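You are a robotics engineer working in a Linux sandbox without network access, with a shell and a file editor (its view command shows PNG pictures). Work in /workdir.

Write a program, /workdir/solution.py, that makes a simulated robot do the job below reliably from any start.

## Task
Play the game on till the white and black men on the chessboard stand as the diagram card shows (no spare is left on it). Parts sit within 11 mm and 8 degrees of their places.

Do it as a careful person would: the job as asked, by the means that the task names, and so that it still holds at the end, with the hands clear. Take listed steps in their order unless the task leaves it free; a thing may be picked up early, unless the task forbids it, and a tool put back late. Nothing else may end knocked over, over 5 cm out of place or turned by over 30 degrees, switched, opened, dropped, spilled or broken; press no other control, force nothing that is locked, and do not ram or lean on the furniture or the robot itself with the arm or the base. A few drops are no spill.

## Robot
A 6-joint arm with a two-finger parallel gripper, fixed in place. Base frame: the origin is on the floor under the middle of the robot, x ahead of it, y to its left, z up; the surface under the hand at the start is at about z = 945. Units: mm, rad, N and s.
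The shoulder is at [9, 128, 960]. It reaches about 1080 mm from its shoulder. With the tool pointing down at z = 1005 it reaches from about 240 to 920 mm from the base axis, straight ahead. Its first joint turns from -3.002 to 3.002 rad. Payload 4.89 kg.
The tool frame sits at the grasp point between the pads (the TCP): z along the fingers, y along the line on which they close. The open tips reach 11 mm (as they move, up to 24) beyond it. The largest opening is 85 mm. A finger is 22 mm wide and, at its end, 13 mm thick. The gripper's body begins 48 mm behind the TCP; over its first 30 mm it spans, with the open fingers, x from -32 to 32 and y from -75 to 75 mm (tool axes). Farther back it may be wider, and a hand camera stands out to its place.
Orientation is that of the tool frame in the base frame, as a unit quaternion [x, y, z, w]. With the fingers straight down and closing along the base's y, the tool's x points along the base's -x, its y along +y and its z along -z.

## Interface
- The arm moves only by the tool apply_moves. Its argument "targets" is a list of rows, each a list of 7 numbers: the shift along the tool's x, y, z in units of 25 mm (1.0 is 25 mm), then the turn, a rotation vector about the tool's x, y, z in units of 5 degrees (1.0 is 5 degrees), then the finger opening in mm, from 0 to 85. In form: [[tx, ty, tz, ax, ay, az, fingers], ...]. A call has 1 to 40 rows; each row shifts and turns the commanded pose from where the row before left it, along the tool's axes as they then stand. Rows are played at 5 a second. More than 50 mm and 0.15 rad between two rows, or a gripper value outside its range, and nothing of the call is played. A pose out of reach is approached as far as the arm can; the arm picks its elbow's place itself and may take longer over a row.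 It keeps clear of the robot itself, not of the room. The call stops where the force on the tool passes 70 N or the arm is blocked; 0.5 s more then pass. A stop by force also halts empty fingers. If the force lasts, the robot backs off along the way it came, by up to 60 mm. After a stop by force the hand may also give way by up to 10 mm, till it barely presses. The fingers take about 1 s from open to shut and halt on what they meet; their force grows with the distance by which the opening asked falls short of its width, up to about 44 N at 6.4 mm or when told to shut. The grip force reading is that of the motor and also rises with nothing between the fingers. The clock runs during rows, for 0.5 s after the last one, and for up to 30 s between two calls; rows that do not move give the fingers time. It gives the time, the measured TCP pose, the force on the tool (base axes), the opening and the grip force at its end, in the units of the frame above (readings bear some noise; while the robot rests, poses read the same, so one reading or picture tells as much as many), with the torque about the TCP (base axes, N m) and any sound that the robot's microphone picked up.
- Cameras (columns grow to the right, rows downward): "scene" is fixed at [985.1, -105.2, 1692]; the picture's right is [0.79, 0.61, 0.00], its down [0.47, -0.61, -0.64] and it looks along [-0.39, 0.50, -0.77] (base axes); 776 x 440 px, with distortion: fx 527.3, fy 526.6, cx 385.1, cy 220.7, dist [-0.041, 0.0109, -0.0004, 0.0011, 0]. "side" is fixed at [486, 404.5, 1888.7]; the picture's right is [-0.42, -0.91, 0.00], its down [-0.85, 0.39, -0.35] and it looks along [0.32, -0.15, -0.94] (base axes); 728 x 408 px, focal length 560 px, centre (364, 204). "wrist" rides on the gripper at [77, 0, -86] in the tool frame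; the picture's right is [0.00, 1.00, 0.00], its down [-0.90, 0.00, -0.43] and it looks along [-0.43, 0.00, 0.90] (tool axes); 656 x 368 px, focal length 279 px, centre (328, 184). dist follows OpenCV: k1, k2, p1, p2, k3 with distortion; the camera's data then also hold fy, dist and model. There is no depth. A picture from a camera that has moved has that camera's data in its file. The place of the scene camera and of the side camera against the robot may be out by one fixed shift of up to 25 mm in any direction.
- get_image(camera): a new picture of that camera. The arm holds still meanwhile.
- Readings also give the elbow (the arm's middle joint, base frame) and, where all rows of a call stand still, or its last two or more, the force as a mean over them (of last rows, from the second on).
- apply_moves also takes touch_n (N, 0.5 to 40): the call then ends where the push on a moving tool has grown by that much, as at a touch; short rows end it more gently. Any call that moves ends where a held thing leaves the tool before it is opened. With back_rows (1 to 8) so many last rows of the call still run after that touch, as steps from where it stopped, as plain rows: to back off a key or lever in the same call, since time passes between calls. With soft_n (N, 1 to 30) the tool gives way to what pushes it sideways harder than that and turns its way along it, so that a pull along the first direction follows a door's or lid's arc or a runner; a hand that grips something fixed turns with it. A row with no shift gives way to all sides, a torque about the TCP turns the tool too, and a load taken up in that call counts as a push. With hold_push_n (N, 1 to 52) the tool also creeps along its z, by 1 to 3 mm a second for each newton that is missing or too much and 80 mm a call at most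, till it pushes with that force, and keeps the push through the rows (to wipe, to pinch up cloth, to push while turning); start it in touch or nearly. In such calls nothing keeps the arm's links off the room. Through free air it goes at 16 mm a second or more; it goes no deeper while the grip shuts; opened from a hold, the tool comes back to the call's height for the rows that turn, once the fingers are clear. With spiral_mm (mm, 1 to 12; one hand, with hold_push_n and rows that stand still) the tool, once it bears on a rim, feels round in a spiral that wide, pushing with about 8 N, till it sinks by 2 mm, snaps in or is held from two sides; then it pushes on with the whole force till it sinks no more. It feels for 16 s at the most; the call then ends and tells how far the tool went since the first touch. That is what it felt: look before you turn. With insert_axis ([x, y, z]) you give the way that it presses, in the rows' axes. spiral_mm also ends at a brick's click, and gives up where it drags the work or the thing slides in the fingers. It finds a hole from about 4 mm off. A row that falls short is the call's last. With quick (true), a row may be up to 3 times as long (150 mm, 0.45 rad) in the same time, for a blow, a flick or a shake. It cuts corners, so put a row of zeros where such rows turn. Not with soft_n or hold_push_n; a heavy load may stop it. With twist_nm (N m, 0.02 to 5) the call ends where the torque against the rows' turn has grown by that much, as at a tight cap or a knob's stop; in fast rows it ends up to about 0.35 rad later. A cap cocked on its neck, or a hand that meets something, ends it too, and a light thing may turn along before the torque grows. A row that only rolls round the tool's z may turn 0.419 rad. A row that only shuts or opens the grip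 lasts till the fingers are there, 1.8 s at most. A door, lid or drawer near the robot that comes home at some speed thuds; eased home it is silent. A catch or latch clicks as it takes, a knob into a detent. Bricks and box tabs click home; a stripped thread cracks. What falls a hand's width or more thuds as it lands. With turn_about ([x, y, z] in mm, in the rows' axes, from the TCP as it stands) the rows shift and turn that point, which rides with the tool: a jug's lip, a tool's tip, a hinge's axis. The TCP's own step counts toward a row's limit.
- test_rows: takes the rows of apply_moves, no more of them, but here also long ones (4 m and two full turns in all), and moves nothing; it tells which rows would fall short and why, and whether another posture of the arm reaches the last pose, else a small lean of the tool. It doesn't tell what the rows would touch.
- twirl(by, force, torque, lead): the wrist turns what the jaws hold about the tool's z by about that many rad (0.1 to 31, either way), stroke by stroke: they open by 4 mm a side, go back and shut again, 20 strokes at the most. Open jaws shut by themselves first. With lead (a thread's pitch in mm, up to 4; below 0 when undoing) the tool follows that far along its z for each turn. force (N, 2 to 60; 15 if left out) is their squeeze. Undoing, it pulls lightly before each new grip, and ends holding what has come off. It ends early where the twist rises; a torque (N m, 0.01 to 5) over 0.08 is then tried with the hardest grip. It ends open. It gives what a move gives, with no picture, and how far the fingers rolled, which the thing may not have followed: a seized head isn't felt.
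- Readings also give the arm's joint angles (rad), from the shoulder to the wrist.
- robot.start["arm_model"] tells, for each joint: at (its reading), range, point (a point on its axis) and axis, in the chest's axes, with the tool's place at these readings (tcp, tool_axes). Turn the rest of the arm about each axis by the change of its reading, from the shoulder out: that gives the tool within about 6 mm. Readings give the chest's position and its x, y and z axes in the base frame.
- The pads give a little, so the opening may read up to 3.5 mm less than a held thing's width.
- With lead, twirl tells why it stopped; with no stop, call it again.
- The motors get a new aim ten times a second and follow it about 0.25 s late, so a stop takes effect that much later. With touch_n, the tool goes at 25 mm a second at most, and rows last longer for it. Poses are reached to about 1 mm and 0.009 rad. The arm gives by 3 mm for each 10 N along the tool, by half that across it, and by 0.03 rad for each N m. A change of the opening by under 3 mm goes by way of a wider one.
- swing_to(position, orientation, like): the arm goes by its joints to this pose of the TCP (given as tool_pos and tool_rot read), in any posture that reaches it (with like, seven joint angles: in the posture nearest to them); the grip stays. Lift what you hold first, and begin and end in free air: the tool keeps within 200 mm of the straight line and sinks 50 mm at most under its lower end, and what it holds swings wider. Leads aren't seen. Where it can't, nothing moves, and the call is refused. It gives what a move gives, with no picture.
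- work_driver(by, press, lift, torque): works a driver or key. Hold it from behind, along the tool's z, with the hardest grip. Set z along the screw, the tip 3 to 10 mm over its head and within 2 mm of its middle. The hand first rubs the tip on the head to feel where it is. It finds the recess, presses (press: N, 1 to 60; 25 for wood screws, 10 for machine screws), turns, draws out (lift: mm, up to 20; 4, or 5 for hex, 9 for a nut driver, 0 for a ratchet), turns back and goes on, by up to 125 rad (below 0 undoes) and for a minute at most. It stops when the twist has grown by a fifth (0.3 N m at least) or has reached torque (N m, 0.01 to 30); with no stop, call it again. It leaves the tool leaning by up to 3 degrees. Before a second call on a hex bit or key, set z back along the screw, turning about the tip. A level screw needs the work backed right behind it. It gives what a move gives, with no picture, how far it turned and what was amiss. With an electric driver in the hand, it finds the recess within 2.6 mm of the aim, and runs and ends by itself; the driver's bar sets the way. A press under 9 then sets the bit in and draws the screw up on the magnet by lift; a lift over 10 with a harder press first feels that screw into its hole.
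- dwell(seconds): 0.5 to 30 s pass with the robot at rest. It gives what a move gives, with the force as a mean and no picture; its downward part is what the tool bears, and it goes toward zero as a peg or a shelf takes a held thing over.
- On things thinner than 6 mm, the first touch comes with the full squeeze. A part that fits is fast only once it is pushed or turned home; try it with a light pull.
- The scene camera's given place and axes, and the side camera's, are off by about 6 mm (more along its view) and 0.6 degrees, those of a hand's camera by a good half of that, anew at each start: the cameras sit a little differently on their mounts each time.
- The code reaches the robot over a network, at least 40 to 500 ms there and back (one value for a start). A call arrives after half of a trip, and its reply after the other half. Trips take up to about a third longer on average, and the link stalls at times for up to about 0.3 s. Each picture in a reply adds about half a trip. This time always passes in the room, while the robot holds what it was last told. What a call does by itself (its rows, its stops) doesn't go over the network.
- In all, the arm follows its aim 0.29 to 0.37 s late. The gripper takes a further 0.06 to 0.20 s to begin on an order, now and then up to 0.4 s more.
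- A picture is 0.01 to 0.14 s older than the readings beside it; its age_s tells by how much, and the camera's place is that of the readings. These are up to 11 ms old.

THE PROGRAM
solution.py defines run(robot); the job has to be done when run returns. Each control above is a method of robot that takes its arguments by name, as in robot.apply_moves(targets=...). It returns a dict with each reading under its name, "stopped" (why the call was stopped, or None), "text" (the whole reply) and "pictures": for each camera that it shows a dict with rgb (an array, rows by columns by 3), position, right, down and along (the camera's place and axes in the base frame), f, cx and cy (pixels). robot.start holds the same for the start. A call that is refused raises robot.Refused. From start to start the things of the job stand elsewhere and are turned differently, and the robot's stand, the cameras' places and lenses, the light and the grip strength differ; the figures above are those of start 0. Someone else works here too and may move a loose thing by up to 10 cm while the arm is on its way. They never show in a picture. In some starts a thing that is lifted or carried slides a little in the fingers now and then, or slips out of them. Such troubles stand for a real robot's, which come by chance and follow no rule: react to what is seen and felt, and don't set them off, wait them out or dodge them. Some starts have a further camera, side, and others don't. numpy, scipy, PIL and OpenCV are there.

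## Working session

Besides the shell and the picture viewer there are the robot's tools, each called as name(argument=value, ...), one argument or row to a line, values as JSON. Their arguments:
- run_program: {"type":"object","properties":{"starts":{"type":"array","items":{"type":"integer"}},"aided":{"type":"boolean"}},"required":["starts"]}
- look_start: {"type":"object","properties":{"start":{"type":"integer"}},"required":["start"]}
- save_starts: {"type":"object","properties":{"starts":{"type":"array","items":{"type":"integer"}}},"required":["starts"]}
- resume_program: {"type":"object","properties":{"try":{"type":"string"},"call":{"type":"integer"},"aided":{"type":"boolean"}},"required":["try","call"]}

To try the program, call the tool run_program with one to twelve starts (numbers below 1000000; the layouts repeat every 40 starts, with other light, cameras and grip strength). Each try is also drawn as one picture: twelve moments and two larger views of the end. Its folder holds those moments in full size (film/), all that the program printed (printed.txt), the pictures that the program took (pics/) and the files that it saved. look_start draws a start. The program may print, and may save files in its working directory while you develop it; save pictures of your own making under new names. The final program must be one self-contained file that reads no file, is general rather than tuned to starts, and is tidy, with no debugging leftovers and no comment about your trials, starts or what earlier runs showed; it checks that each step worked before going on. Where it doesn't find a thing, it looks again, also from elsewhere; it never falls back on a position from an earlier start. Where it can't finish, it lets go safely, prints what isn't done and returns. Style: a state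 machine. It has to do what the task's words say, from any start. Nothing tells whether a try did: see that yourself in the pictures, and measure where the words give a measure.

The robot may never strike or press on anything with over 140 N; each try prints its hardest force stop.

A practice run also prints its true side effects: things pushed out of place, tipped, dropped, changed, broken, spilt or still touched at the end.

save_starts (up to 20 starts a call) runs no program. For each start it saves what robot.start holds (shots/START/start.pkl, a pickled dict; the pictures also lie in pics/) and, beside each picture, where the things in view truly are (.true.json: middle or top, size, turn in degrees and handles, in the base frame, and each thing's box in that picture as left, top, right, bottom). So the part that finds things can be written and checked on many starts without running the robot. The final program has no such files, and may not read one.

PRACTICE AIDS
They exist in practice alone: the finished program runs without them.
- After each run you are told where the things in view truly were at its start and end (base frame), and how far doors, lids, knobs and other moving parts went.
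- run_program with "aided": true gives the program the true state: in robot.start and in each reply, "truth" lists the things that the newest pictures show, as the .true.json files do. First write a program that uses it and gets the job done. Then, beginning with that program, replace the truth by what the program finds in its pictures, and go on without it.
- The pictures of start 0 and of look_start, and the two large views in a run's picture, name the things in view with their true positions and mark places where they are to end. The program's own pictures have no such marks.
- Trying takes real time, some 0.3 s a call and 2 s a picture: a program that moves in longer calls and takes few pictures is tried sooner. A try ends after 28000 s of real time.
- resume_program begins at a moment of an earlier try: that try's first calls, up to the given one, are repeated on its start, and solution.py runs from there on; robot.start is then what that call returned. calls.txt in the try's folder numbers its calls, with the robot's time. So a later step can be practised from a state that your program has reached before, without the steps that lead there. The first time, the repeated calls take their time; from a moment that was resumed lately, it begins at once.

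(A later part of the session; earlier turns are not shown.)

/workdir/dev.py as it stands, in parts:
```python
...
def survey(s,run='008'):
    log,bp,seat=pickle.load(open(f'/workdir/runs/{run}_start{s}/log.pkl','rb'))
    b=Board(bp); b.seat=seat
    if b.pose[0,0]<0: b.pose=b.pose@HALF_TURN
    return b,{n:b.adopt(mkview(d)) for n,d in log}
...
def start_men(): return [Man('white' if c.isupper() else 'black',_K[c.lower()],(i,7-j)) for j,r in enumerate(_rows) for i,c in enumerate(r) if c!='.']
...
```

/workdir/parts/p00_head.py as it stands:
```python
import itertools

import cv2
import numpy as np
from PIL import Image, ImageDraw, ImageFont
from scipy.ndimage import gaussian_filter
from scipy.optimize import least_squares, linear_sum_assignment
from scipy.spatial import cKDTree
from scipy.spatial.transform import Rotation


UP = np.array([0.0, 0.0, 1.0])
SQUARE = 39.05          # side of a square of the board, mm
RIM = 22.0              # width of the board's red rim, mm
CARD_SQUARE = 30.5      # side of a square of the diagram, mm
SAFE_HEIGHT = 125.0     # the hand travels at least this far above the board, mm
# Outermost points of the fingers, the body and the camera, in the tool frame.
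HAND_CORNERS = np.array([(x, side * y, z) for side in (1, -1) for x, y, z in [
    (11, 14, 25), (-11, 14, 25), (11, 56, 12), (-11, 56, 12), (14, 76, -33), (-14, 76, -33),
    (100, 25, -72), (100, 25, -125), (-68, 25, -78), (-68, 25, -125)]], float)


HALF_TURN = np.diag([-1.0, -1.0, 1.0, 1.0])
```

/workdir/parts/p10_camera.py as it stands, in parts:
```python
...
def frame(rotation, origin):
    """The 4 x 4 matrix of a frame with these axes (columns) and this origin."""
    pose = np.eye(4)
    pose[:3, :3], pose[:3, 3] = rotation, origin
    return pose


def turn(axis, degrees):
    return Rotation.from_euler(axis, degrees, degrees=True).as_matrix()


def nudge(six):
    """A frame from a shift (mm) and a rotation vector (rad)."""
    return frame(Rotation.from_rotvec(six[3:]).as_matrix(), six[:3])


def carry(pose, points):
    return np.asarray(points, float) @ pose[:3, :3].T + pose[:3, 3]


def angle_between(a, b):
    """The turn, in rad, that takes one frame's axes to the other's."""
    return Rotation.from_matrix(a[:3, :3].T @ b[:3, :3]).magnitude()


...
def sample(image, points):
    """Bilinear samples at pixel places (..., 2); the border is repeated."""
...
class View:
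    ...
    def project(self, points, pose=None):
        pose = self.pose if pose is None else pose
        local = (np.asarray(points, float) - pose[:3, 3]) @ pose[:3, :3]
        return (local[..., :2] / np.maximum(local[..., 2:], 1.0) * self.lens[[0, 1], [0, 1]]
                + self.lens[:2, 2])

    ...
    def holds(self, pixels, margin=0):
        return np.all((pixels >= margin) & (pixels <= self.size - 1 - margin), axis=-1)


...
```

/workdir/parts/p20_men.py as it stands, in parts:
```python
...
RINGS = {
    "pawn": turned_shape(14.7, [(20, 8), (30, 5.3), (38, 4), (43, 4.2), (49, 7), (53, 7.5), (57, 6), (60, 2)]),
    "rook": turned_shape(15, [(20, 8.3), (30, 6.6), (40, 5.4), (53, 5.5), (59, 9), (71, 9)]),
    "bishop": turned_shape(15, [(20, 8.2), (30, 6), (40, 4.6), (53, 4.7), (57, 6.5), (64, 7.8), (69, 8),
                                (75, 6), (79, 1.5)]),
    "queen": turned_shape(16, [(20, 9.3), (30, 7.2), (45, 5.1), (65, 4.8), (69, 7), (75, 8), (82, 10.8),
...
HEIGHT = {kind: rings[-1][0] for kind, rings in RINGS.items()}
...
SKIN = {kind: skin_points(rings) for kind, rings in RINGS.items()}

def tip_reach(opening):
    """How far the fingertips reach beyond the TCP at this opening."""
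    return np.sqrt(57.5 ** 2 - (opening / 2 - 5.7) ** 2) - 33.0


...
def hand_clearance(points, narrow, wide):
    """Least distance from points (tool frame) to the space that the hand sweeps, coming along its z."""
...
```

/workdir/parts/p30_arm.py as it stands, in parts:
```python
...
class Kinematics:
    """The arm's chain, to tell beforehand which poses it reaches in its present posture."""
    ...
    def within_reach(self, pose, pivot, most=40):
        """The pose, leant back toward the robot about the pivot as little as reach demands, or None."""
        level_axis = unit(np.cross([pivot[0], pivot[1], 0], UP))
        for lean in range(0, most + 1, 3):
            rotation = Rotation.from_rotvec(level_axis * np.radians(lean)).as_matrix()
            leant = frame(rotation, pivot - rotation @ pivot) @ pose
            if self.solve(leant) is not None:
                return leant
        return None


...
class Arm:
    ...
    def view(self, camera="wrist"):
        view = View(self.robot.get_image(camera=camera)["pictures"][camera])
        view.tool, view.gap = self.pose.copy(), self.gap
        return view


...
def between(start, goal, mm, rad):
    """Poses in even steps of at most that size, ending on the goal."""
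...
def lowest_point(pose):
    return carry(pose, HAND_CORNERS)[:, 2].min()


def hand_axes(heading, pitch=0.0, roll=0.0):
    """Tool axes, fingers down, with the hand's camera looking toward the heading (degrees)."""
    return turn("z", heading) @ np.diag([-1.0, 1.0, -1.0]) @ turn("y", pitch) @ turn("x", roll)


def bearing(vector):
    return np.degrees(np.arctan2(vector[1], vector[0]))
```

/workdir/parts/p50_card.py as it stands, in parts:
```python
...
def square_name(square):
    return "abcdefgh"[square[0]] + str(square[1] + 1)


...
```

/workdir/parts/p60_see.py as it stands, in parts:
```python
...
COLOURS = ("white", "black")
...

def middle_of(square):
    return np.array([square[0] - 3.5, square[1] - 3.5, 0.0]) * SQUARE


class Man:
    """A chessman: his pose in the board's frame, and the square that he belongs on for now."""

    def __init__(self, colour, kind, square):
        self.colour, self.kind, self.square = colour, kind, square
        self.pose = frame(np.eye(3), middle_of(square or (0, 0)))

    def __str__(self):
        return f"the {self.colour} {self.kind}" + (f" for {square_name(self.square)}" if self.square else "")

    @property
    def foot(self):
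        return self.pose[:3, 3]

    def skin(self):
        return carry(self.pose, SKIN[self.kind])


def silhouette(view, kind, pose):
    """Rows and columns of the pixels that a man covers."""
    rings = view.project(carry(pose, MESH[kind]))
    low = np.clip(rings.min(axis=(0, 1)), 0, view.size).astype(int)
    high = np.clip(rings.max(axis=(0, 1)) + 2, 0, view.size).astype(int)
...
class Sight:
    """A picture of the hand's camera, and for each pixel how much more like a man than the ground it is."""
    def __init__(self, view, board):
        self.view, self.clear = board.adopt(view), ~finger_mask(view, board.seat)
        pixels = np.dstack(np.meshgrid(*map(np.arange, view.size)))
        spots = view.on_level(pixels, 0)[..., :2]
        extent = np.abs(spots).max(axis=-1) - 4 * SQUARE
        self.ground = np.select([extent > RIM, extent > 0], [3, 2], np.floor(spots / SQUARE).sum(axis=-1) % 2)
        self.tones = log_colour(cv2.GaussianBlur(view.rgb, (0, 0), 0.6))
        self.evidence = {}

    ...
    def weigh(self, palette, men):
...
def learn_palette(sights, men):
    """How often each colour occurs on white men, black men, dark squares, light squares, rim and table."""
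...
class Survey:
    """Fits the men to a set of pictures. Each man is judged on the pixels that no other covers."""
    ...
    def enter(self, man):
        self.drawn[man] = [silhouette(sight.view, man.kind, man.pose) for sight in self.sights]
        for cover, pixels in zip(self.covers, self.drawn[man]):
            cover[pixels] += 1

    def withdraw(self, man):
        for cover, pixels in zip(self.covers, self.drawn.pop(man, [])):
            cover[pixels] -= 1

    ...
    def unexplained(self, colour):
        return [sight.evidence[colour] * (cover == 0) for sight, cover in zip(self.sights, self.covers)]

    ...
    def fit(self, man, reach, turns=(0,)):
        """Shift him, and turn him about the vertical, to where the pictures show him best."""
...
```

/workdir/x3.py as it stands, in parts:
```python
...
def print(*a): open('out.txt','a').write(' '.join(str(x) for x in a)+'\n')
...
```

View /workdir/v/ev.png

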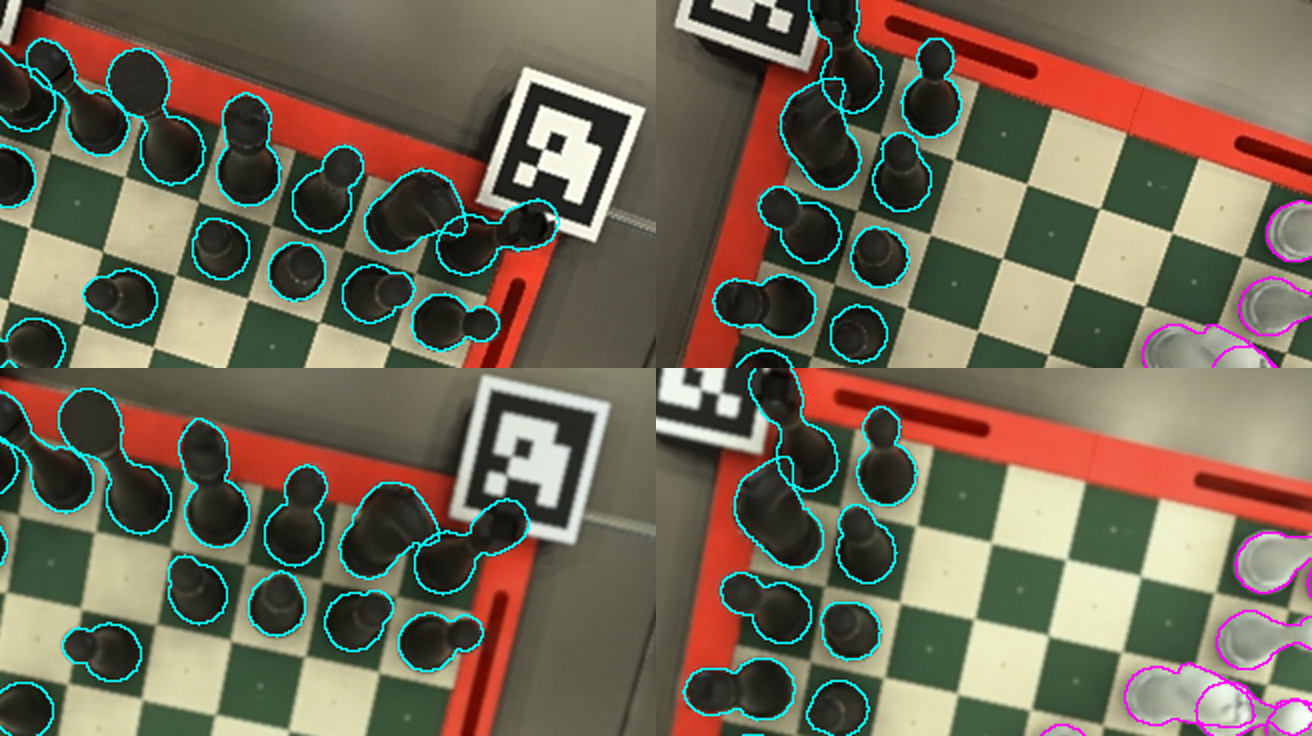

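```bash
cd /workdir && python - <<'E'
s=open('parts/p60_see.py').read()
s=s.replace('''        pixels = np.dstack(np.meshgrid(*map(np.arange, view.size)))
''','''        pixels = np.dstack(np.meshgrid(*map(np.arange, view.size)))
        self.clear &= view.holds(pixels, 1)
''')
s=s.replace('''def middle_of(square):
    return np.array([square[0] - 3.5, square[1] - 3.5, 0.0]) * SQUARE

''','''def middle_of(square):
    return np.array([square[0] - 3.5, square[1] - 3.5, 0.0]) * SQUARE


def beyond_rim(points):
    """How far outside the board's rim these points are; below 0 over the board."""
    return np.abs(points[..., :2]).max(axis=-1) - 4 * SQUARE - RIM


def ground_places(extent, step):
    """A grid of places on the board and on the table round it."""
    steps = np.arange(-extent, extent + 1, step)
    places = np.column_stack([*map(np.ravel, np.meshgrid(steps, steps)), np.zeros(len(steps) ** 2)])
    places[beyond_rim(places) > 0, 2] = -BOARD_THICKNESS
    return places

''')
s=s.replace('''    def skin(self):
        return carry(self.pose, SKIN[self.kind])
''','''    @property
    def upright(self):
        return self.pose[2, 2] > 0.9

    def skin(self):
        return carry(self.pose, SKIN[self.kind])

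    def in_place(self):
        if self.square is None:
            return beyond_rim(self.skin()).min() > 0
        return self.upright and np.linalg.norm(self.foot - middle_of(self.square)) < IN_PLACE
''')
s=s.replace('''        extent = np.abs(spots).max(axis=-1) - 4 * SQUARE
        self.ground = np.select([extent > RIM, extent > 0], [3, 2], np.floor(spots / SQUARE).sum(axis=-1) % 2)
''','''        outside = beyond_rim(spots)
        self.ground = np.select([outside > 0, outside > -RIM], [3, 2], np.floor(spots / SQUARE).sum(axis=-1) % 2)
''')
s=s.rstrip()+'''

    def settle(self, man, reach):
        """Fit a man from a rough place, whichever way he faces. True if the pictures bear him out."""
        if not man.upright:
            self.fit(man, reach, range(-15, 16, 5))
        else:
            self.fit(man, reach, range(0, 360, 20) if man.kind == "knight" else (0,))
        self.fit(man, 3, (0,) if man.upright and man.kind != "knight" else range(-12, 13, 3))
        support, shown = self.support(man)
        return support > 0.5 and shown > 0.1 * len(self.sights)

    def search(self, man, extent):
        """Look for a man, standing or lying, among what no other explains. Gives the evidence he covers."""
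        self.withdraw(man)
        maps, places, guesses = self.unexplained(man.colour), ground_places(extent, 6), []
        core = np.outer(np.linspace(0.05, 0.85, 6) * HEIGHT[man.kind], UP)
        for attitude in resting_poses(man.kind):
            points = places[:, None] + carry(attitude, core)
            scores = sum(sample(evidence, sight.view.project(points)).sum(axis=1)
                         for sight, evidence in zip(self.sights, maps))
            for _ in range(3):
                best = np.argmax(scores)
                guesses.append((scores[best], frame(np.eye(3), places[best]) @ attitude))
                scores[np.linalg.norm(places - places[best], axis=1) < 40] = -np.inf
        guesses.sort(key=lambda guess: -guess[0])
        standing = [pose for _, pose in guesses if pose[2, 2] > 0.9]
        lying = [pose for _, pose in guesses if pose[2, 2] < 0.9]
        found = []
        for man.pose in standing + lying[:8]:
            if self.settle(man, 9):
                found.append((self.merit(man, maps), man.pose))
        self.withdraw(man)
        if not found:
            return 0.0
        merit, man.pose = max(found, key=lambda fit: fit[0])
        self.enter(man)
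        return merit

    def merit(self, man, maps):
        """The evidence that he covers, less what goes on beyond his outline."""
        total = 0.0
        for evidence, pixels in zip(maps, self.drawn[man]):
            inside = np.zeros(evidence.shape, np.uint8)
            inside[pixels] = 1
            fringe = cv2.dilate(inside, np.ones((11, 11))) > inside
            total += evidence[pixels].sum() - np.maximum(evidence[fringe], 0).sum()
        return total

    def strays(self, colour):
        """The share of the pictures in which something of this colour is on the board unexplained."""
        blobs = [cv2.erode(((evidence > 0.5) & (sight.ground < 2)).astype(np.uint8), np.ones((9, 9))).sum()
                 for sight, evidence in zip(self.sights, self.unexplained(colour))]
        return np.mean(np.array(blobs) > 25)


'''
open('parts/p60_see.py','w').write(s)

s=open('parts/p20_men.py').read()
s=s.replace('''def tip_reach''','''def resting_poses(kind):
    """The ways a man may rest on level ground: standing, or lying with his head in any direction."""
    z, _, _, side = np.array(RINGS[kind], float).T
    dip = np.degrees(np.arctan(np.min((side[1] - side[5:]) / (z[5:] - z[1]))))
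    poses = [np.eye(4)]
    for roll, heading in itertools.product((90, -90) if kind == "knight" else (90,), range(0, 360, 20)):
        axes = turn("z", heading) @ turn("y", 90 + dip) @ turn("z", roll)
        poses.append(frame(axes, [0, 0, -(SKIN[kind] @ axes[2]).min()]))
    return poses


def tip_reach''')
open('parts/p20_men.py','w').write(s)

s=open('parts/p00_head.py').read()
s=s.replace('''CARD_SQUARE =''','''BOARD_THICKNESS = 18.0  # height of the board's face above the table, mm
CARD_SQUARE =''')
s=s.replace('''SAFE_HEIGHT = 125.0     # the hand travels at least this far above the board, mm
''','''SAFE_HEIGHT = 120.0     # the hand travels at least this far above the board, mm
IN_PLACE = 5.0          # a man this near the middle of his square is left there, mm
''')
s=s.replace('''], float)


HALF_TURN = np.diag([-1.0, -1.0, 1.0, 1.0])
''','''], float)
HALF_TURN = np.diag([-1.0, -1.0, 1.0, 1.0])


''')
open('parts/p00_head.py','w').write(s)
s=open('parts/p30_arm.py').read()
s=s.replace("range(0, most + 1, 3)","range(0, most + 1, 2)")
open('parts/p30_arm.py','w').write(s)
E
cat > parts/p70_plan.py <<'E'
# ---------------------------------------------------------------- planning a transfer

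# Height at which a standing man is held, and his width there (mm).
GRIP = {"pawn": (53, 15), "rook": (62, 18), "knight": (57, 16.5), "bishop": (67, 16), "queen": (83, 21),
        "king": (72, 18)}


def raised(pose, height):
    return frame(pose[:3, :3], pose[:3, 3] + height * UP)


class Grasp:
    """A hold on a man: the tool's pose in the board's frame, and the width between the pads."""

    def __init__(self, axes, point, depth, width, cost):
        self.reach = tip_reach(width) - depth
        self.pose, self.width, self.cost = frame(axes, point - self.reach * axes[:, 2]), width, cost
        self.opening = width + 12


class Transfer:
    """The tool's poses for taking one man to a goal, in the board's frame."""

    def __init__(self, man, goal, grasp, entry, way, leaving):
        self.man, self.goal, self.grasp = man, goal, grasp
        self.entry, self.way, self.leaving = entry, way, leaving


class Planner:
    """Finds how to take a man elsewhere with the hand and the man clear of all the others."""

    def __init__(self, chain, board, man, men):
        self.chain, self.board, self.man = chain, board, man
        self.others = np.vstack([other.skin() for other in men if other is not man])
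        self.tree = cKDTree(self.others)
        self.outward = bearing(board.pose[:3, 3]) - bearing(board.pose[:3, 0])

    def reachable(self, pose, along, most=30):
        """The pose, leant about a point this far along the tool as little as reach demands, or None."""
        pose = self.board.pose @ pose
        leant = self.chain.within_reach(pose, carry(pose, [0, 0, along]), most)
        return None if leant is None else np.linalg.inv(self.board.pose) @ leant

    def hand_room(self, pose, narrow, wide):
        points = (self.others - pose[:3, 3]) @ pose[:3, :3]
        near = (points[:, 2] < 40) & (np.abs(points[:, :2]).max(axis=1) < 110)
        return hand_clearance(points[near], narrow, wide)

    def man_room(self, pose):
        return self.tree.query(carry(pose, SKIN[self.man.kind]), distance_upper_bound=20)[0].min()

    def standing_grasps(self):
        """Holds from above: across a knight's flat sides, and from any side on the round men."""
        height, width = GRIP[self.man.kind]
        headings = self.outward + np.arange(-130, 131, 5)
        if self.man.kind == "knight":
            headings = bearing(self.man.pose[:3, 0]) + np.array([0, 180])
        for heading, pitch in itertools.product(headings, (0, -6, 6, -12, 12, -18, 18)):
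            swing = abs((heading - self.outward + 180) % 360 - 180)
            yield Grasp(hand_axes(heading, pitch), self.man.foot + height * UP, 17, width,
                        swing / 100 + abs(pitch) / 8)

    def way_in(self, pose, grasp):
        """Poses from above the men down to this one, along the tool's z; None if out of reach."""
        back = max(SAFE_HEIGHT - lowest_point(pose), 1) / -pose[2, 2]
        track = [self.reachable(pose @ nudge([0, 0, -far, 0, 0, 0]), tip_reach(grasp.opening))
                 for far in np.linspace(back, 0, 2 + int(back / 20))]
        return None if any(pose is None for pose in track) else track

    def way_across(self, pick, place, grasp):
        """The lowest clear way, up and across, from one pose to above the other; or None."""
        held = np.linalg.inv(pick) @ self.man.pose if not self.man.upright else np.linalg.inv(grasp.pose) @ self.man.pose
        margin = min(4.0, self.man_room(pick @ held) - 0.5, self.man_room(place @ held) - 0.5)

        def clear(pose):
            return (self.man_room(pose @ held) > margin and self.man_room(raised(pose @ held, -8)) > margin
                    and self.hand_room(pose, grasp.width, grasp.width) > 3)

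        top = max(0.0, self.man.foot[2], (place @ held)[2, 3])
        for lift in range(12, 140, 6):
            start, end = raised(pick, top + lift - self.man.foot[2]), raised(place, top + lift - (place @ held)[2, 3])
            if not all(map(clear, between(start, end, 6, 0.1))):
                continue
            corners = [pick] + between(pick, start, 20, 1) + between(start, end, 20, 0.15) + between(end, place, 20, 1)
            corners = [self.reachable(pose, grasp.reach) for pose in corners]
            if any(pose is None for pose in corners):
                return None
            return corners
        return None

    def plan(self, goal, grasps):
        """The best transfer of the man to the goal pose with one of these grasps, or None."""
        if self.man_room(goal) < 2:
            return None
        shift, rated = goal @ np.linalg.inv(self.man.pose), []
        for grasp in grasps:
            room = min(self.hand_room(pose, grasp.width, grasp.opening) for pose in (grasp.pose, shift @ grasp.pose))
            if room > 1:
                rated.append((grasp.cost - min(room, 7), grasp))
        rated.sort(key=lambda entry: entry[0])
        for lean in (0, 14):
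            for _, grasp in rated:
                pick = self.reachable(grasp.pose, grasp.reach, lean)
                place = None if pick is None else self.reachable(shift @ grasp.pose, grasp.reach, lean // 2)
                if place is None:
                    continue
                entry, leaving = self.way_in(pick, grasp), self.way_in(place, grasp)
                if not (entry and leaving and all(self.hand_room(pose, grasp.width, grasp.opening) > 1
                                                  for pose in entry + leaving)):
                    continue
                way = self.way_across(pick, place, grasp)
                if way:
                    return Transfer(self.man, goal, grasp, entry, way, leaving[::-1])
        return None


E
cat > t7.py <<'E'
exec(open('dev.py').read())
MV=[(( 'abcdefgh'.index(m[0]),int(m[1])-1),('abcdefgh'.index(m[2]),int(m[3])-1)) for m in 'g8f6 b1c3 e7e6 f1e2 f8e7 e1g1 h1f1 a7a6'.split()]
for s in (0,43,19):
    b,vs=survey(s,'009'); men=start_men(); ch=Kinematics(start(s%40))
    sights=[Sight(vs[f'b{k}'],b) for k in range(6)]
    pal=learn_palette(sights,men)
    for g in sights: g.weigh(pal,men)
    sv=Survey(sights,men)
    print(all([sv.settle(m,6) for m in men]),[sv.strays(c) for c in COLOURS])
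    for a,d in MV:
        m=[m for m in men if m.square==a][0]; m.square=d; t=time.time()
        pl=Planner(ch,b,m,men); goal=frame(m.pose[:3,:3],middle_of(d)); tr=pl.plan(goal,pl.standing_grasps())
        if tr is None: print('NONE',m); continue
        lean=lambda p: round(np.degrees(np.arccos(-p[2,2])))
        print(square_name(a),round(time.time()-t,1),'head',round(bearing(-(b.pose@tr.grasp.pose)[:3,0])),'room',[round(pl.hand_room(p,tr.grasp.width,tr.grasp.opening),1) for p in (tr.entry[-1],tr.leaving[0])],'entry',[lean(p) for p in tr.entry],'way',[lean(p) for p in tr.way],'lift',round(max(p[2,3] for p in tr.way)-tr.way[0][2,3]))
        m.pose=goal
E
python t7.py
```

```text
True [np.float64(0.0), np.float64(0.0)]
NONE the black knight for f6
b1 0.3 head -70 room [np.float64(1.8), np.float64(2.2)] entry [0, 0, 0, 0, 0, 0] way [0, 0, 0, 0, 0, 0, 0, 0, 0, 0, 0, 0, 0, 0] lift 72
e7 3.8 head 84 room [np.float64(6.3), np.float64(6.7)] entry [2, 2, 0, 0, 0, 0] way [0, 0, 0, 0, 0] lift 12
f1 2.9 head 4 room [np.float64(7.0), np.float64(8.8)] entry [0, 0, 0, 0, 0] way [0, 0, 0, 0, 0, 0, 0, 0] lift 30
f8 3.0 head 4 room [np.float64(3.7), np.float64(6.1)] entry [12, 10, 10, 8, 6] way [6, 8, 10, 12, 12, 10, 6, 6, 6, 6, 6, 6] lift 66
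e1 2.2 head -1 room [np.float64(6.8), np.float64(7.5)] entry [0, 0, 0, 0, 0] way [0, 0, 0, 0, 0, 0, 0] lift 12
h1 2.4 head -6 room [np.float64(7.0), np.float64(6.9)] entry [0, 0, 0, 0, 0] way [0, 0, 0, 0, 0, 0, 0, 0, 0, 0, 0, 0, 0, 0, 0, 0, 0] lift 114
a7 2.1 head 9 room [np.float64(7.9), np.float64(38.2)] entry [0, 0, 0, 0, 0, 0] way [0, 0, 0, 0, 0] lift 12
True [np.float64(0.0), np.float64(0.0)]
g8 0.7 head -67 room [np.float64(1.4), np.float64(2.8)] entry [8, 8, 6, 4, 4, 2] way [2, 4, 6, 8, 8, 6, 3, 1, 0, 0, 0, 0, 0, 0] lift 72
b1 0.4 head -64 room [np.float64(2.1), np.float64(1.9)] entry [0, 0, 0, 0, 0, 0] way [0, 0, 0, 0, 0, 0, 0, 0, 0, 0, 0, 0, 0, 0] lift 72
e7 3.2 head 94 room [np.float64(3.4), np.float64(3.6)] entry [0, 0, 0, 0, 0, 0] way [0, 0, 0, 0, 0] lift 12
f1 2.7 head -1 room [np.float64(9.1), np.float64(7.1)] entry [0, 0, 0, 0, 0] way [0, 0, 0, 0, 0, 0, 0, 0] lift 30
f8 2.8 head 89 room [np.float64(8.4), np.float64(7.4)] entry [4, 4, 2, 0, 0] way [0, 0, 2, 0, 0, 0, 0, 0] lift 30
e1 2.6 head -1 room [np.float64(7.3), np.float64(7.3)] entry [0, 0, 0, 0, 0] way [0, 0, 0, 0, 0, 0, 0] lift 12
h1 3.0 head -6 room [np.float64(6.8), np.float64(7.1)] entry [0, 0, 0, 0, 0] way [0, 0, 0, 0, 0, 0, 0, 0, 0, 0, 0, 0, 0, 0, 0, 0, 0] lift 114
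a7 2.6 head 9 room [np.float64(7.8), np.float64(37.8)] entry [0, 0, 0, 0, 0, 0] way [0, 0, 0, 0, 0] lift 12
True [np.float64(0.0), np.float64(0.0)]
NONE the black knight for f6
b1 0.4 head -67 room [np.float64(2.1), np.float64(1.9)] entry [0, 0, 0, 0, 0, 0] way [0, 0, 0, 0, 0, 0, 0, 0, 0, 0, 0, 0, 0, 0] lift 72
e7 3.6 head 88 room [np.float64(7.5), np.float64(8.3)] entry [6, 6, 6, 6, 6, 6] way [6, 6, 6, 6, 6] lift 12
f1 2.8 head 3 room [np.float64(7.0), np.float64(8.8)] entry [0, 0, 0, 0, 0] way [0, 0, 0, 0, 0, 0, 0, 0] lift 30
f8 2.8 head -2 room [np.float64(6.9), np.float64(6.0)] entry [0, 0, 0, 0, 0] way [0, 0, 0, 0, 0, 0, 0, 0, 0, 0, 0, 0] lift 66
e1 2.5 head -2 room [np.float64(7.5), np.float64(7.1)] entry [0, 0, 0, 0, 0] way [0, 0, 0, 0, 0, 0, 0] lift 12
h1 2.6 head -7 room [np.float64(6.6), np.float64(6.2)] entry [0, 0, 0, 0, 0] way [0, 0, 0, 0, 0, 0, 0, 0, 0, 0, 0, 0, 0, 0, 0, 0, 0] lift 114/workdir/t7.py:14: RuntimeWarning: invalid value encountered in arccos
  lean=lambda p: round(np.degrees(np.arccos(-p[2,2])))
Traceback (most recent call last):
  File "/workdir/t7.py", line 15, in <module>
    print(square_name(a),round(time.time()-t,1),'head',round(bearing(-(b.pose@tr.grasp.pose)[:3,0])),'room',[round(pl.hand_room(p,tr.grasp.width,tr.grasp.opening),1) for p in (tr.entry[-1],tr.leaving[0])],'entry',[lean(p) for p in tr.entry],'way',[lean(p) for p in tr.way],'lift',round(max(p[2,3] for p in tr.way)-tr.way[0][2,3]))
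                                                                                                                                                                                                                      ~~~~^^^
  File "/workdir/t7.py", line 14, in <lambda>
    lean=lambda p: round(np.degrees(np.arccos(-p[2,2])))
                   ~~~~~^^^^^^^^^^^^^^^^^^^^^^^^^^^^^^^^
ValueError: cannot convert float NaN to integer
```

```bash
cd /workdir && cat > parts/p70_plan.py <<'E'
# ---------------------------------------------------------------- planning a transfer

# Height at which a standing man is held, and his width there (mm).
GRIP = {"pawn": (53, 15), "rook": (62, 18), "knight": (57, 16.5), "bishop": (67, 16), "queen": (83, 21),
        "king": (72, 18)}


def raised(pose, height):
    return frame(pose[:3, :3], pose[:3, 3] + height * UP)


class Grasp:
    """A hold on a man, `depth` mm back from the fingertips. Its pose is the tool's, in the board's frame."""

    def __init__(self, man, axes, point, depth, width, cost):
        self.along = tip_reach(width) - depth
        self.pose, self.width, self.cost = frame(axes, point - self.along * axes[:, 2]), width, cost
        self.held = np.linalg.inv(self.pose) @ man.pose
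        self.taking, self.leaving = width + 10, width + 7


@dataclass
class Transfer:
    """The tool's poses, in the board's frame, for taking one man to a goal."""
    man: Man
    goal: np.ndarray
    grasp: Grasp
    way_in: list
    way_across: list
    way_out: list
    cost: float


class Planner:
    """Finds how to take a man elsewhere with the hand and the man clear of all the others."""

    def __init__(self, chain, board, man, men):
        self.chain, self.board, self.man = chain, board, man
        self.others = np.vstack([other.skin() for other in men if other is not man])
        self.tree = cKDTree(self.others)
        self.outward = bearing(board.pose[:3, 3]) - bearing(board.pose[:3, 0])

    def reachable(self, pose, along, most=30):
        """The pose, leant about a point this far along the tool as little as reach demands, or None."""
        pose = self.board.pose @ pose
        leant = self.chain.within_reach(pose, carry(pose, [0, 0, along]), most)
        return None if leant is None else np.linalg.inv(self.board.pose) @ leant

    def all_reachable(self, poses, along):
        track = [self.reachable(pose, along) for pose in poses]
        return [] if any(pose is None for pose in track) else track

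    def hand_room(self, pose, narrow, wide):
        points = (self.others - pose[:3, 3]) @ pose[:3, :3]
        near = (points[:, 2] < 35) & (np.hypot(points[:, 0], points[:, 1]) < 65 - 0.8 * points[:, 2])
        return hand_clearance(points[near], narrow, wide)

    def man_room(self, pose):
        return self.tree.query(carry(pose, SKIN[self.man.kind]), distance_upper_bound=12)[0].min()

    def standing_grasps(self):
        """Holds from above: across a knight's flat sides, and from any side on the round men."""
        man, (height, width) = self.man, GRIP[self.man.kind]
        headings, offsets = self.outward + np.arange(-130, 131, 5), (0,)
        if man.kind == "knight":
            headings, offsets = bearing(man.pose[:3, 0]) + np.array([0, 180]), (0, -2, 2, -4)
        for heading, pitch, offset in itertools.product(headings, (0, -6, 6, -12, 12, -18, 18), offsets):
            swing = abs((heading - self.outward + 180) % 360 - 180)
            yield Grasp(man, hand_axes(heading, pitch), carry(man.pose, [offset, 0, height]), 17, width,
                        swing / 100 + abs(pitch) / 8 + abs(offset) / 8)

    def way_down(self, pose, width, opening):
        """Clear poses from above the men down to this one, along the tool's z; empty if there are none."""
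        back = max(SAFE_HEIGHT - lowest_point(pose), 1) / -pose[2, 2]
        steps = [pose @ nudge([0, 0, -far, 0, 0, 0]) for far in np.linspace(back, 0, 2 + int(back / 20))]
        track = self.all_reachable(steps, tip_reach(opening))
        return track if all(self.hand_room(pose, width, opening) > 0.5 for pose in track) else []

    def way_over(self, pick, place, grasp):
        """The lowest clear way, up, across and down, between two poses; empty if there is none."""
        margin = min(4.0, *(self.man_room(pose @ grasp.held) - 0.5 for pose in (pick, place)))
        feet = [carry(pose @ grasp.held, SKIN[self.man.kind])[:, 2].min() for pose in (pick, place)]

        def clear(pose):
            return (all(self.man_room(raised(pose @ grasp.held, -sag)) > margin for sag in (0, 7))
                    and self.hand_room(pose, grasp.width, grasp.width) > 3)

        for height in range(14, 140, 6):
            start, end = raised(pick, height - feet[0]), raised(place, height - feet[1])
            if not all(map(clear, between(start, end, 7, 0.1))):
                continue
            across = self.all_reachable([start] + between(start, end, 12, 0.1), grasp.along)
            if all(map(clear, across)):
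                up, down = (self.all_reachable([low] + between(low, high, 15, 1)[:-1], grasp.along)
                            for low, high in ((pick, start), (place, end)))
                return up + across + down[::-1] if up and across and down else []
        return []

    def work_out(self, goal, grasp, lean):
        """The transfer with this grasp, if the hand need lean no more than that for reach; or None."""
        pick = self.reachable(grasp.pose, grasp.along, lean)
        place = self.reachable(goal @ np.linalg.inv(grasp.held), grasp.held[2, 3], lean // 2)
        if pick is None or place is None:
            return None
        way_in = self.way_down(pick, grasp.width, grasp.taking)
        way_out = way_in and self.way_down(place, grasp.width, grasp.leaving)[::-1]
        way = way_out and self.way_over(pick, place, grasp)
        if not way:
            return None
        lift = max(pose[2, 3] for pose in way) - max(pick[2, 3], place[2, 3])
        return Transfer(self.man, goal, grasp, way_in, way, way_out, lift / 15 + 10 * angle_between(pick, grasp.pose))

    def plan(self, goal, grasps):
        """The best transfer of the man to the goal pose with one of these grasps, or None."""
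        if self.man_room(goal) < 2:
            return None
        rated = []
        for grasp in grasps:
            room = min(self.hand_room(grasp.pose, grasp.width, grasp.taking),
                       self.hand_room(goal @ np.linalg.inv(grasp.held), grasp.width, grasp.leaving))
            if room > 0.5:
                rated.append((grasp.cost - min(room, 7), grasp))
        rated.sort(key=lambda entry: entry[0])
        for lean in (0, 14):
            found = []
            for cost, grasp in rated:
                if any(angle_between(grasp.pose, other.grasp.pose) < 0.6 for _, other in found):
                    continue
                transfer = self.work_out(goal, grasp, lean)
                if transfer:
                    found.append((cost + transfer.cost, transfer))
            if found:
                return min(found, key=lambda entry: entry[0])[1]
        return None


E
sed -i 's/^import itertools/import itertools\nfrom dataclasses import dataclass/' parts/p00_head.py
sed -i "s/np.arccos(-p\[2,2\])/np.arccos(min(1,-p[2,2]))/; s/\[round(pl.hand_room(p,tr.grasp.width,tr.grasp.opening),1) for p in (tr.entry\[-1\],tr.leaving\[0\])\]/np.array([pl.hand_room(p,tr.grasp.width,o) for p,o in ((tr.way_in[-1],tr.grasp.taking),(tr.way_out[0],tr.grasp.leaving))]),tr.grasp.held[:3,3]/; s/tr.entry/tr.way_in/g; s/tr.way\]/tr.way_across]/; s/tr.way)-tr.way\[0\]/tr.way_across)-tr.way_across[0]/" t7.py; python t7.py
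```

```text
True [np.float64(0.0), np.float64(0.0)]
g8 2.5 head -67 room [3.89 4.61] [-4.    0.   64.44] entry [14, 12, 12, 12, 10, 10] way [10, 10, 12, 12, 14, 14, 16, 15, 11, 10, 7, 6, 2, 1, 0, 0, 0, 0, 0, 0] lift 75
b1 0.5 head -70 room [3.92 3.22] [ 2.    0.   64.44] entry [0, 0, 0, 0, 0, 0] way [0, 0, 0, 0, 0, 0, 0, 0, 0, 0, 0, 0, 0, 0, 0, 0, 0, 0, 0] lift 74
e7 1.8 head 94 room [3.23 3.74] [ 0.    0.   60.47] entry [2, 2, 0, 0, 0, 0] way [0, 0, 0, 0, 0, 0, 0] lift 14
f1 2.7 head 4 room [7.24 9.48] [-0.    0.   74.45] entry [0, 0, 0, 0, 0] way [0, 0, 0, 0, 0, 0, 0, 0, 0, 0] lift 26
f8 3.3 head 89 room [6.89 7.83] [20.7   0.   71.17] entry [21, 20, 19, 19, 18] way [18, 19, 19, 19, 18, 18, 18, 18, 18, 18, 18, 18] lift 32
e1 1.9 head -1 room [6.79 7.53] [-0.    0.   79.41] entry [0, 0, 0, 0, 0] way [0, 0, 0, 0, 0, 0, 0, 0, 0, 0] lift 14
h1 2.4 head -6 room [7.02 7.26] [-0.    0.   69.41] entry [0, 0, 0, 0, 0] way [0, 0, 0, 0, 0, 0, 0, 0, 0, 0, 0, 0, 0, 0, 0, 0, 0, 0, 0, 0, 0, 0, 0, 0] lift 110
a7 2.0 head 9 room [ 8.33 38.18] [ 0.    0.   60.47] entry [0, 0, 0, 0, 0, 0] way [0, 0, 0, 0, 0, 0, 0] lift 14
True [np.float64(0.0), np.float64(0.0)]
g8 1.0 head -67 room [3.78 4.16] [ 1.98  0.   64.55] entry [11, 9, 8, 8, 7, 6] way [6, 7, 8, 8, 9, 11, 9, 8, 7, 6, 6, 6, 6, 6, 6, 6, 6, 6, 6] lift 74
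b1 0.7 head -64 room [4.06 3.95] [ 4.   -0.   64.44] entry [0, 0, 0, 0, 0, 0] way [0, 0, 0, 0, 0, 0, 0, 0, 0, 0, 0, 0, 0, 0, 0, 0, 0, 0, 0] lift 74
e7 1.9 head 94 room [3.41 3.61] [ 0.    0.   60.47] entry [0, 0, 0, 0, 0, 0] way [0, 0, 0, 0, 0, 0, 0] lift 14
f1 2.9 head -1 room [9.13 7.13] [-0.    0.   74.45] entry [0, 0, 0, 0, 0] way [0, 0, 0, 0, 0, 0, 0, 0, 0, 0] lift 26
f8 2.8 head 89 room [8.45 7.96] [ 0.    0.   74.45] entry [4, 4, 2, 0, 0] way [0, 0, 0, 2, 0, 0, 0, 0, 0, 0, 0, 0] lift 32
e1 2.2 head -1 room [7.29 7.43] [ 0.   -0.   79.41] entry [0, 0, 0, 0, 0] way [0, 0, 0, 0, 0, 0, 0, 0, 0, 0] lift 14
h1 2.5 head -6 room [6.89 7.45] [ 0.    0.   69.41] entry [0, 0, 0, 0, 0] way [0, 0, 0, 0, 0, 0, 0, 0, 0, 0, 0, 0, 0, 0, 0, 0, 0, 0, 0, 0, 0, 0, 0, 0] lift 110
a7 2.4 head 9 room [ 8.22 37.83] [-0.   -0.   60.47] entry [0, 0, 0, 0, 0, 0] way [0, 0, 0, 0, 0, 0, 0] lift 14
True [np.float64(0.0), np.float64(0.0)]
g8 0.7 head -64 room [2.98 5.83] [-4.   -0.   64.44] entry [0, 0, 0, 0, 0, 0] way [0, 0, 0, 0, 0, 0, 0, 0, 0, 0, 0, 0, 0, 0, 0, 0, 0, 0, 0] lift 74
b1 0.8 head -67 room [3.41 3.6 ] [ 2.    0.   64.44] entry [0, 0, 0, 0, 0, 0] way [0, 0, 0, 0, 0, 0, 0, 0, 0, 0, 0, 0, 0, 0, 0, 0, 0, 0, 0] lift 74
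e7 1.7 head 93 room [3.63 3.62] [-0.    0.   60.47] entry [0, 0, 0, 0, 0, 0] way [0, 0, 0, 0, 0, 0, 0] lift 14
f1 2.3 head 3 room [7.11 9.09] [ 0.    0.   74.45] entry [0, 0, 0, 0, 0] way [0, 0, 0, 0, 0, 0, 0, 0, 0, 0] lift 26
f8 3.1 head 88 room [7.89 7.46] [ 0.    0.   74.45] entry [0, 0, 0, 0, 0] way [0, 0, 0, 0, 0, 0, 0, 0, 0, 0, 0, 0] lift 32
e1 2.3 head -2 room [7.47 7.26] [ 0.   -0.   79.41] entry [0, 0, 0, 0, 0] way [0, 0, 0, 0, 0, 0, 0, 0, 0, 0] lift 14
h1 2.5 head -7 room [6.71 6.59] [-0.    0.   69.41] entry [0, 0, 0, 0, 0] way [0, 0, 0, 0, 0, 0, 0, 0, 0, 0, 0, 0, 0, 0, 0, 0, 0, 0, 0, 0, 0, 0, 0, 0] lift 110
a7 2.1 head 13 room [ 7.   37.38] [ 0.    0.   60.47] entry [0, 0, 0, 0, 0, 0] way [0, 0, 0, 0, 0, 0, 0] lift 14
```

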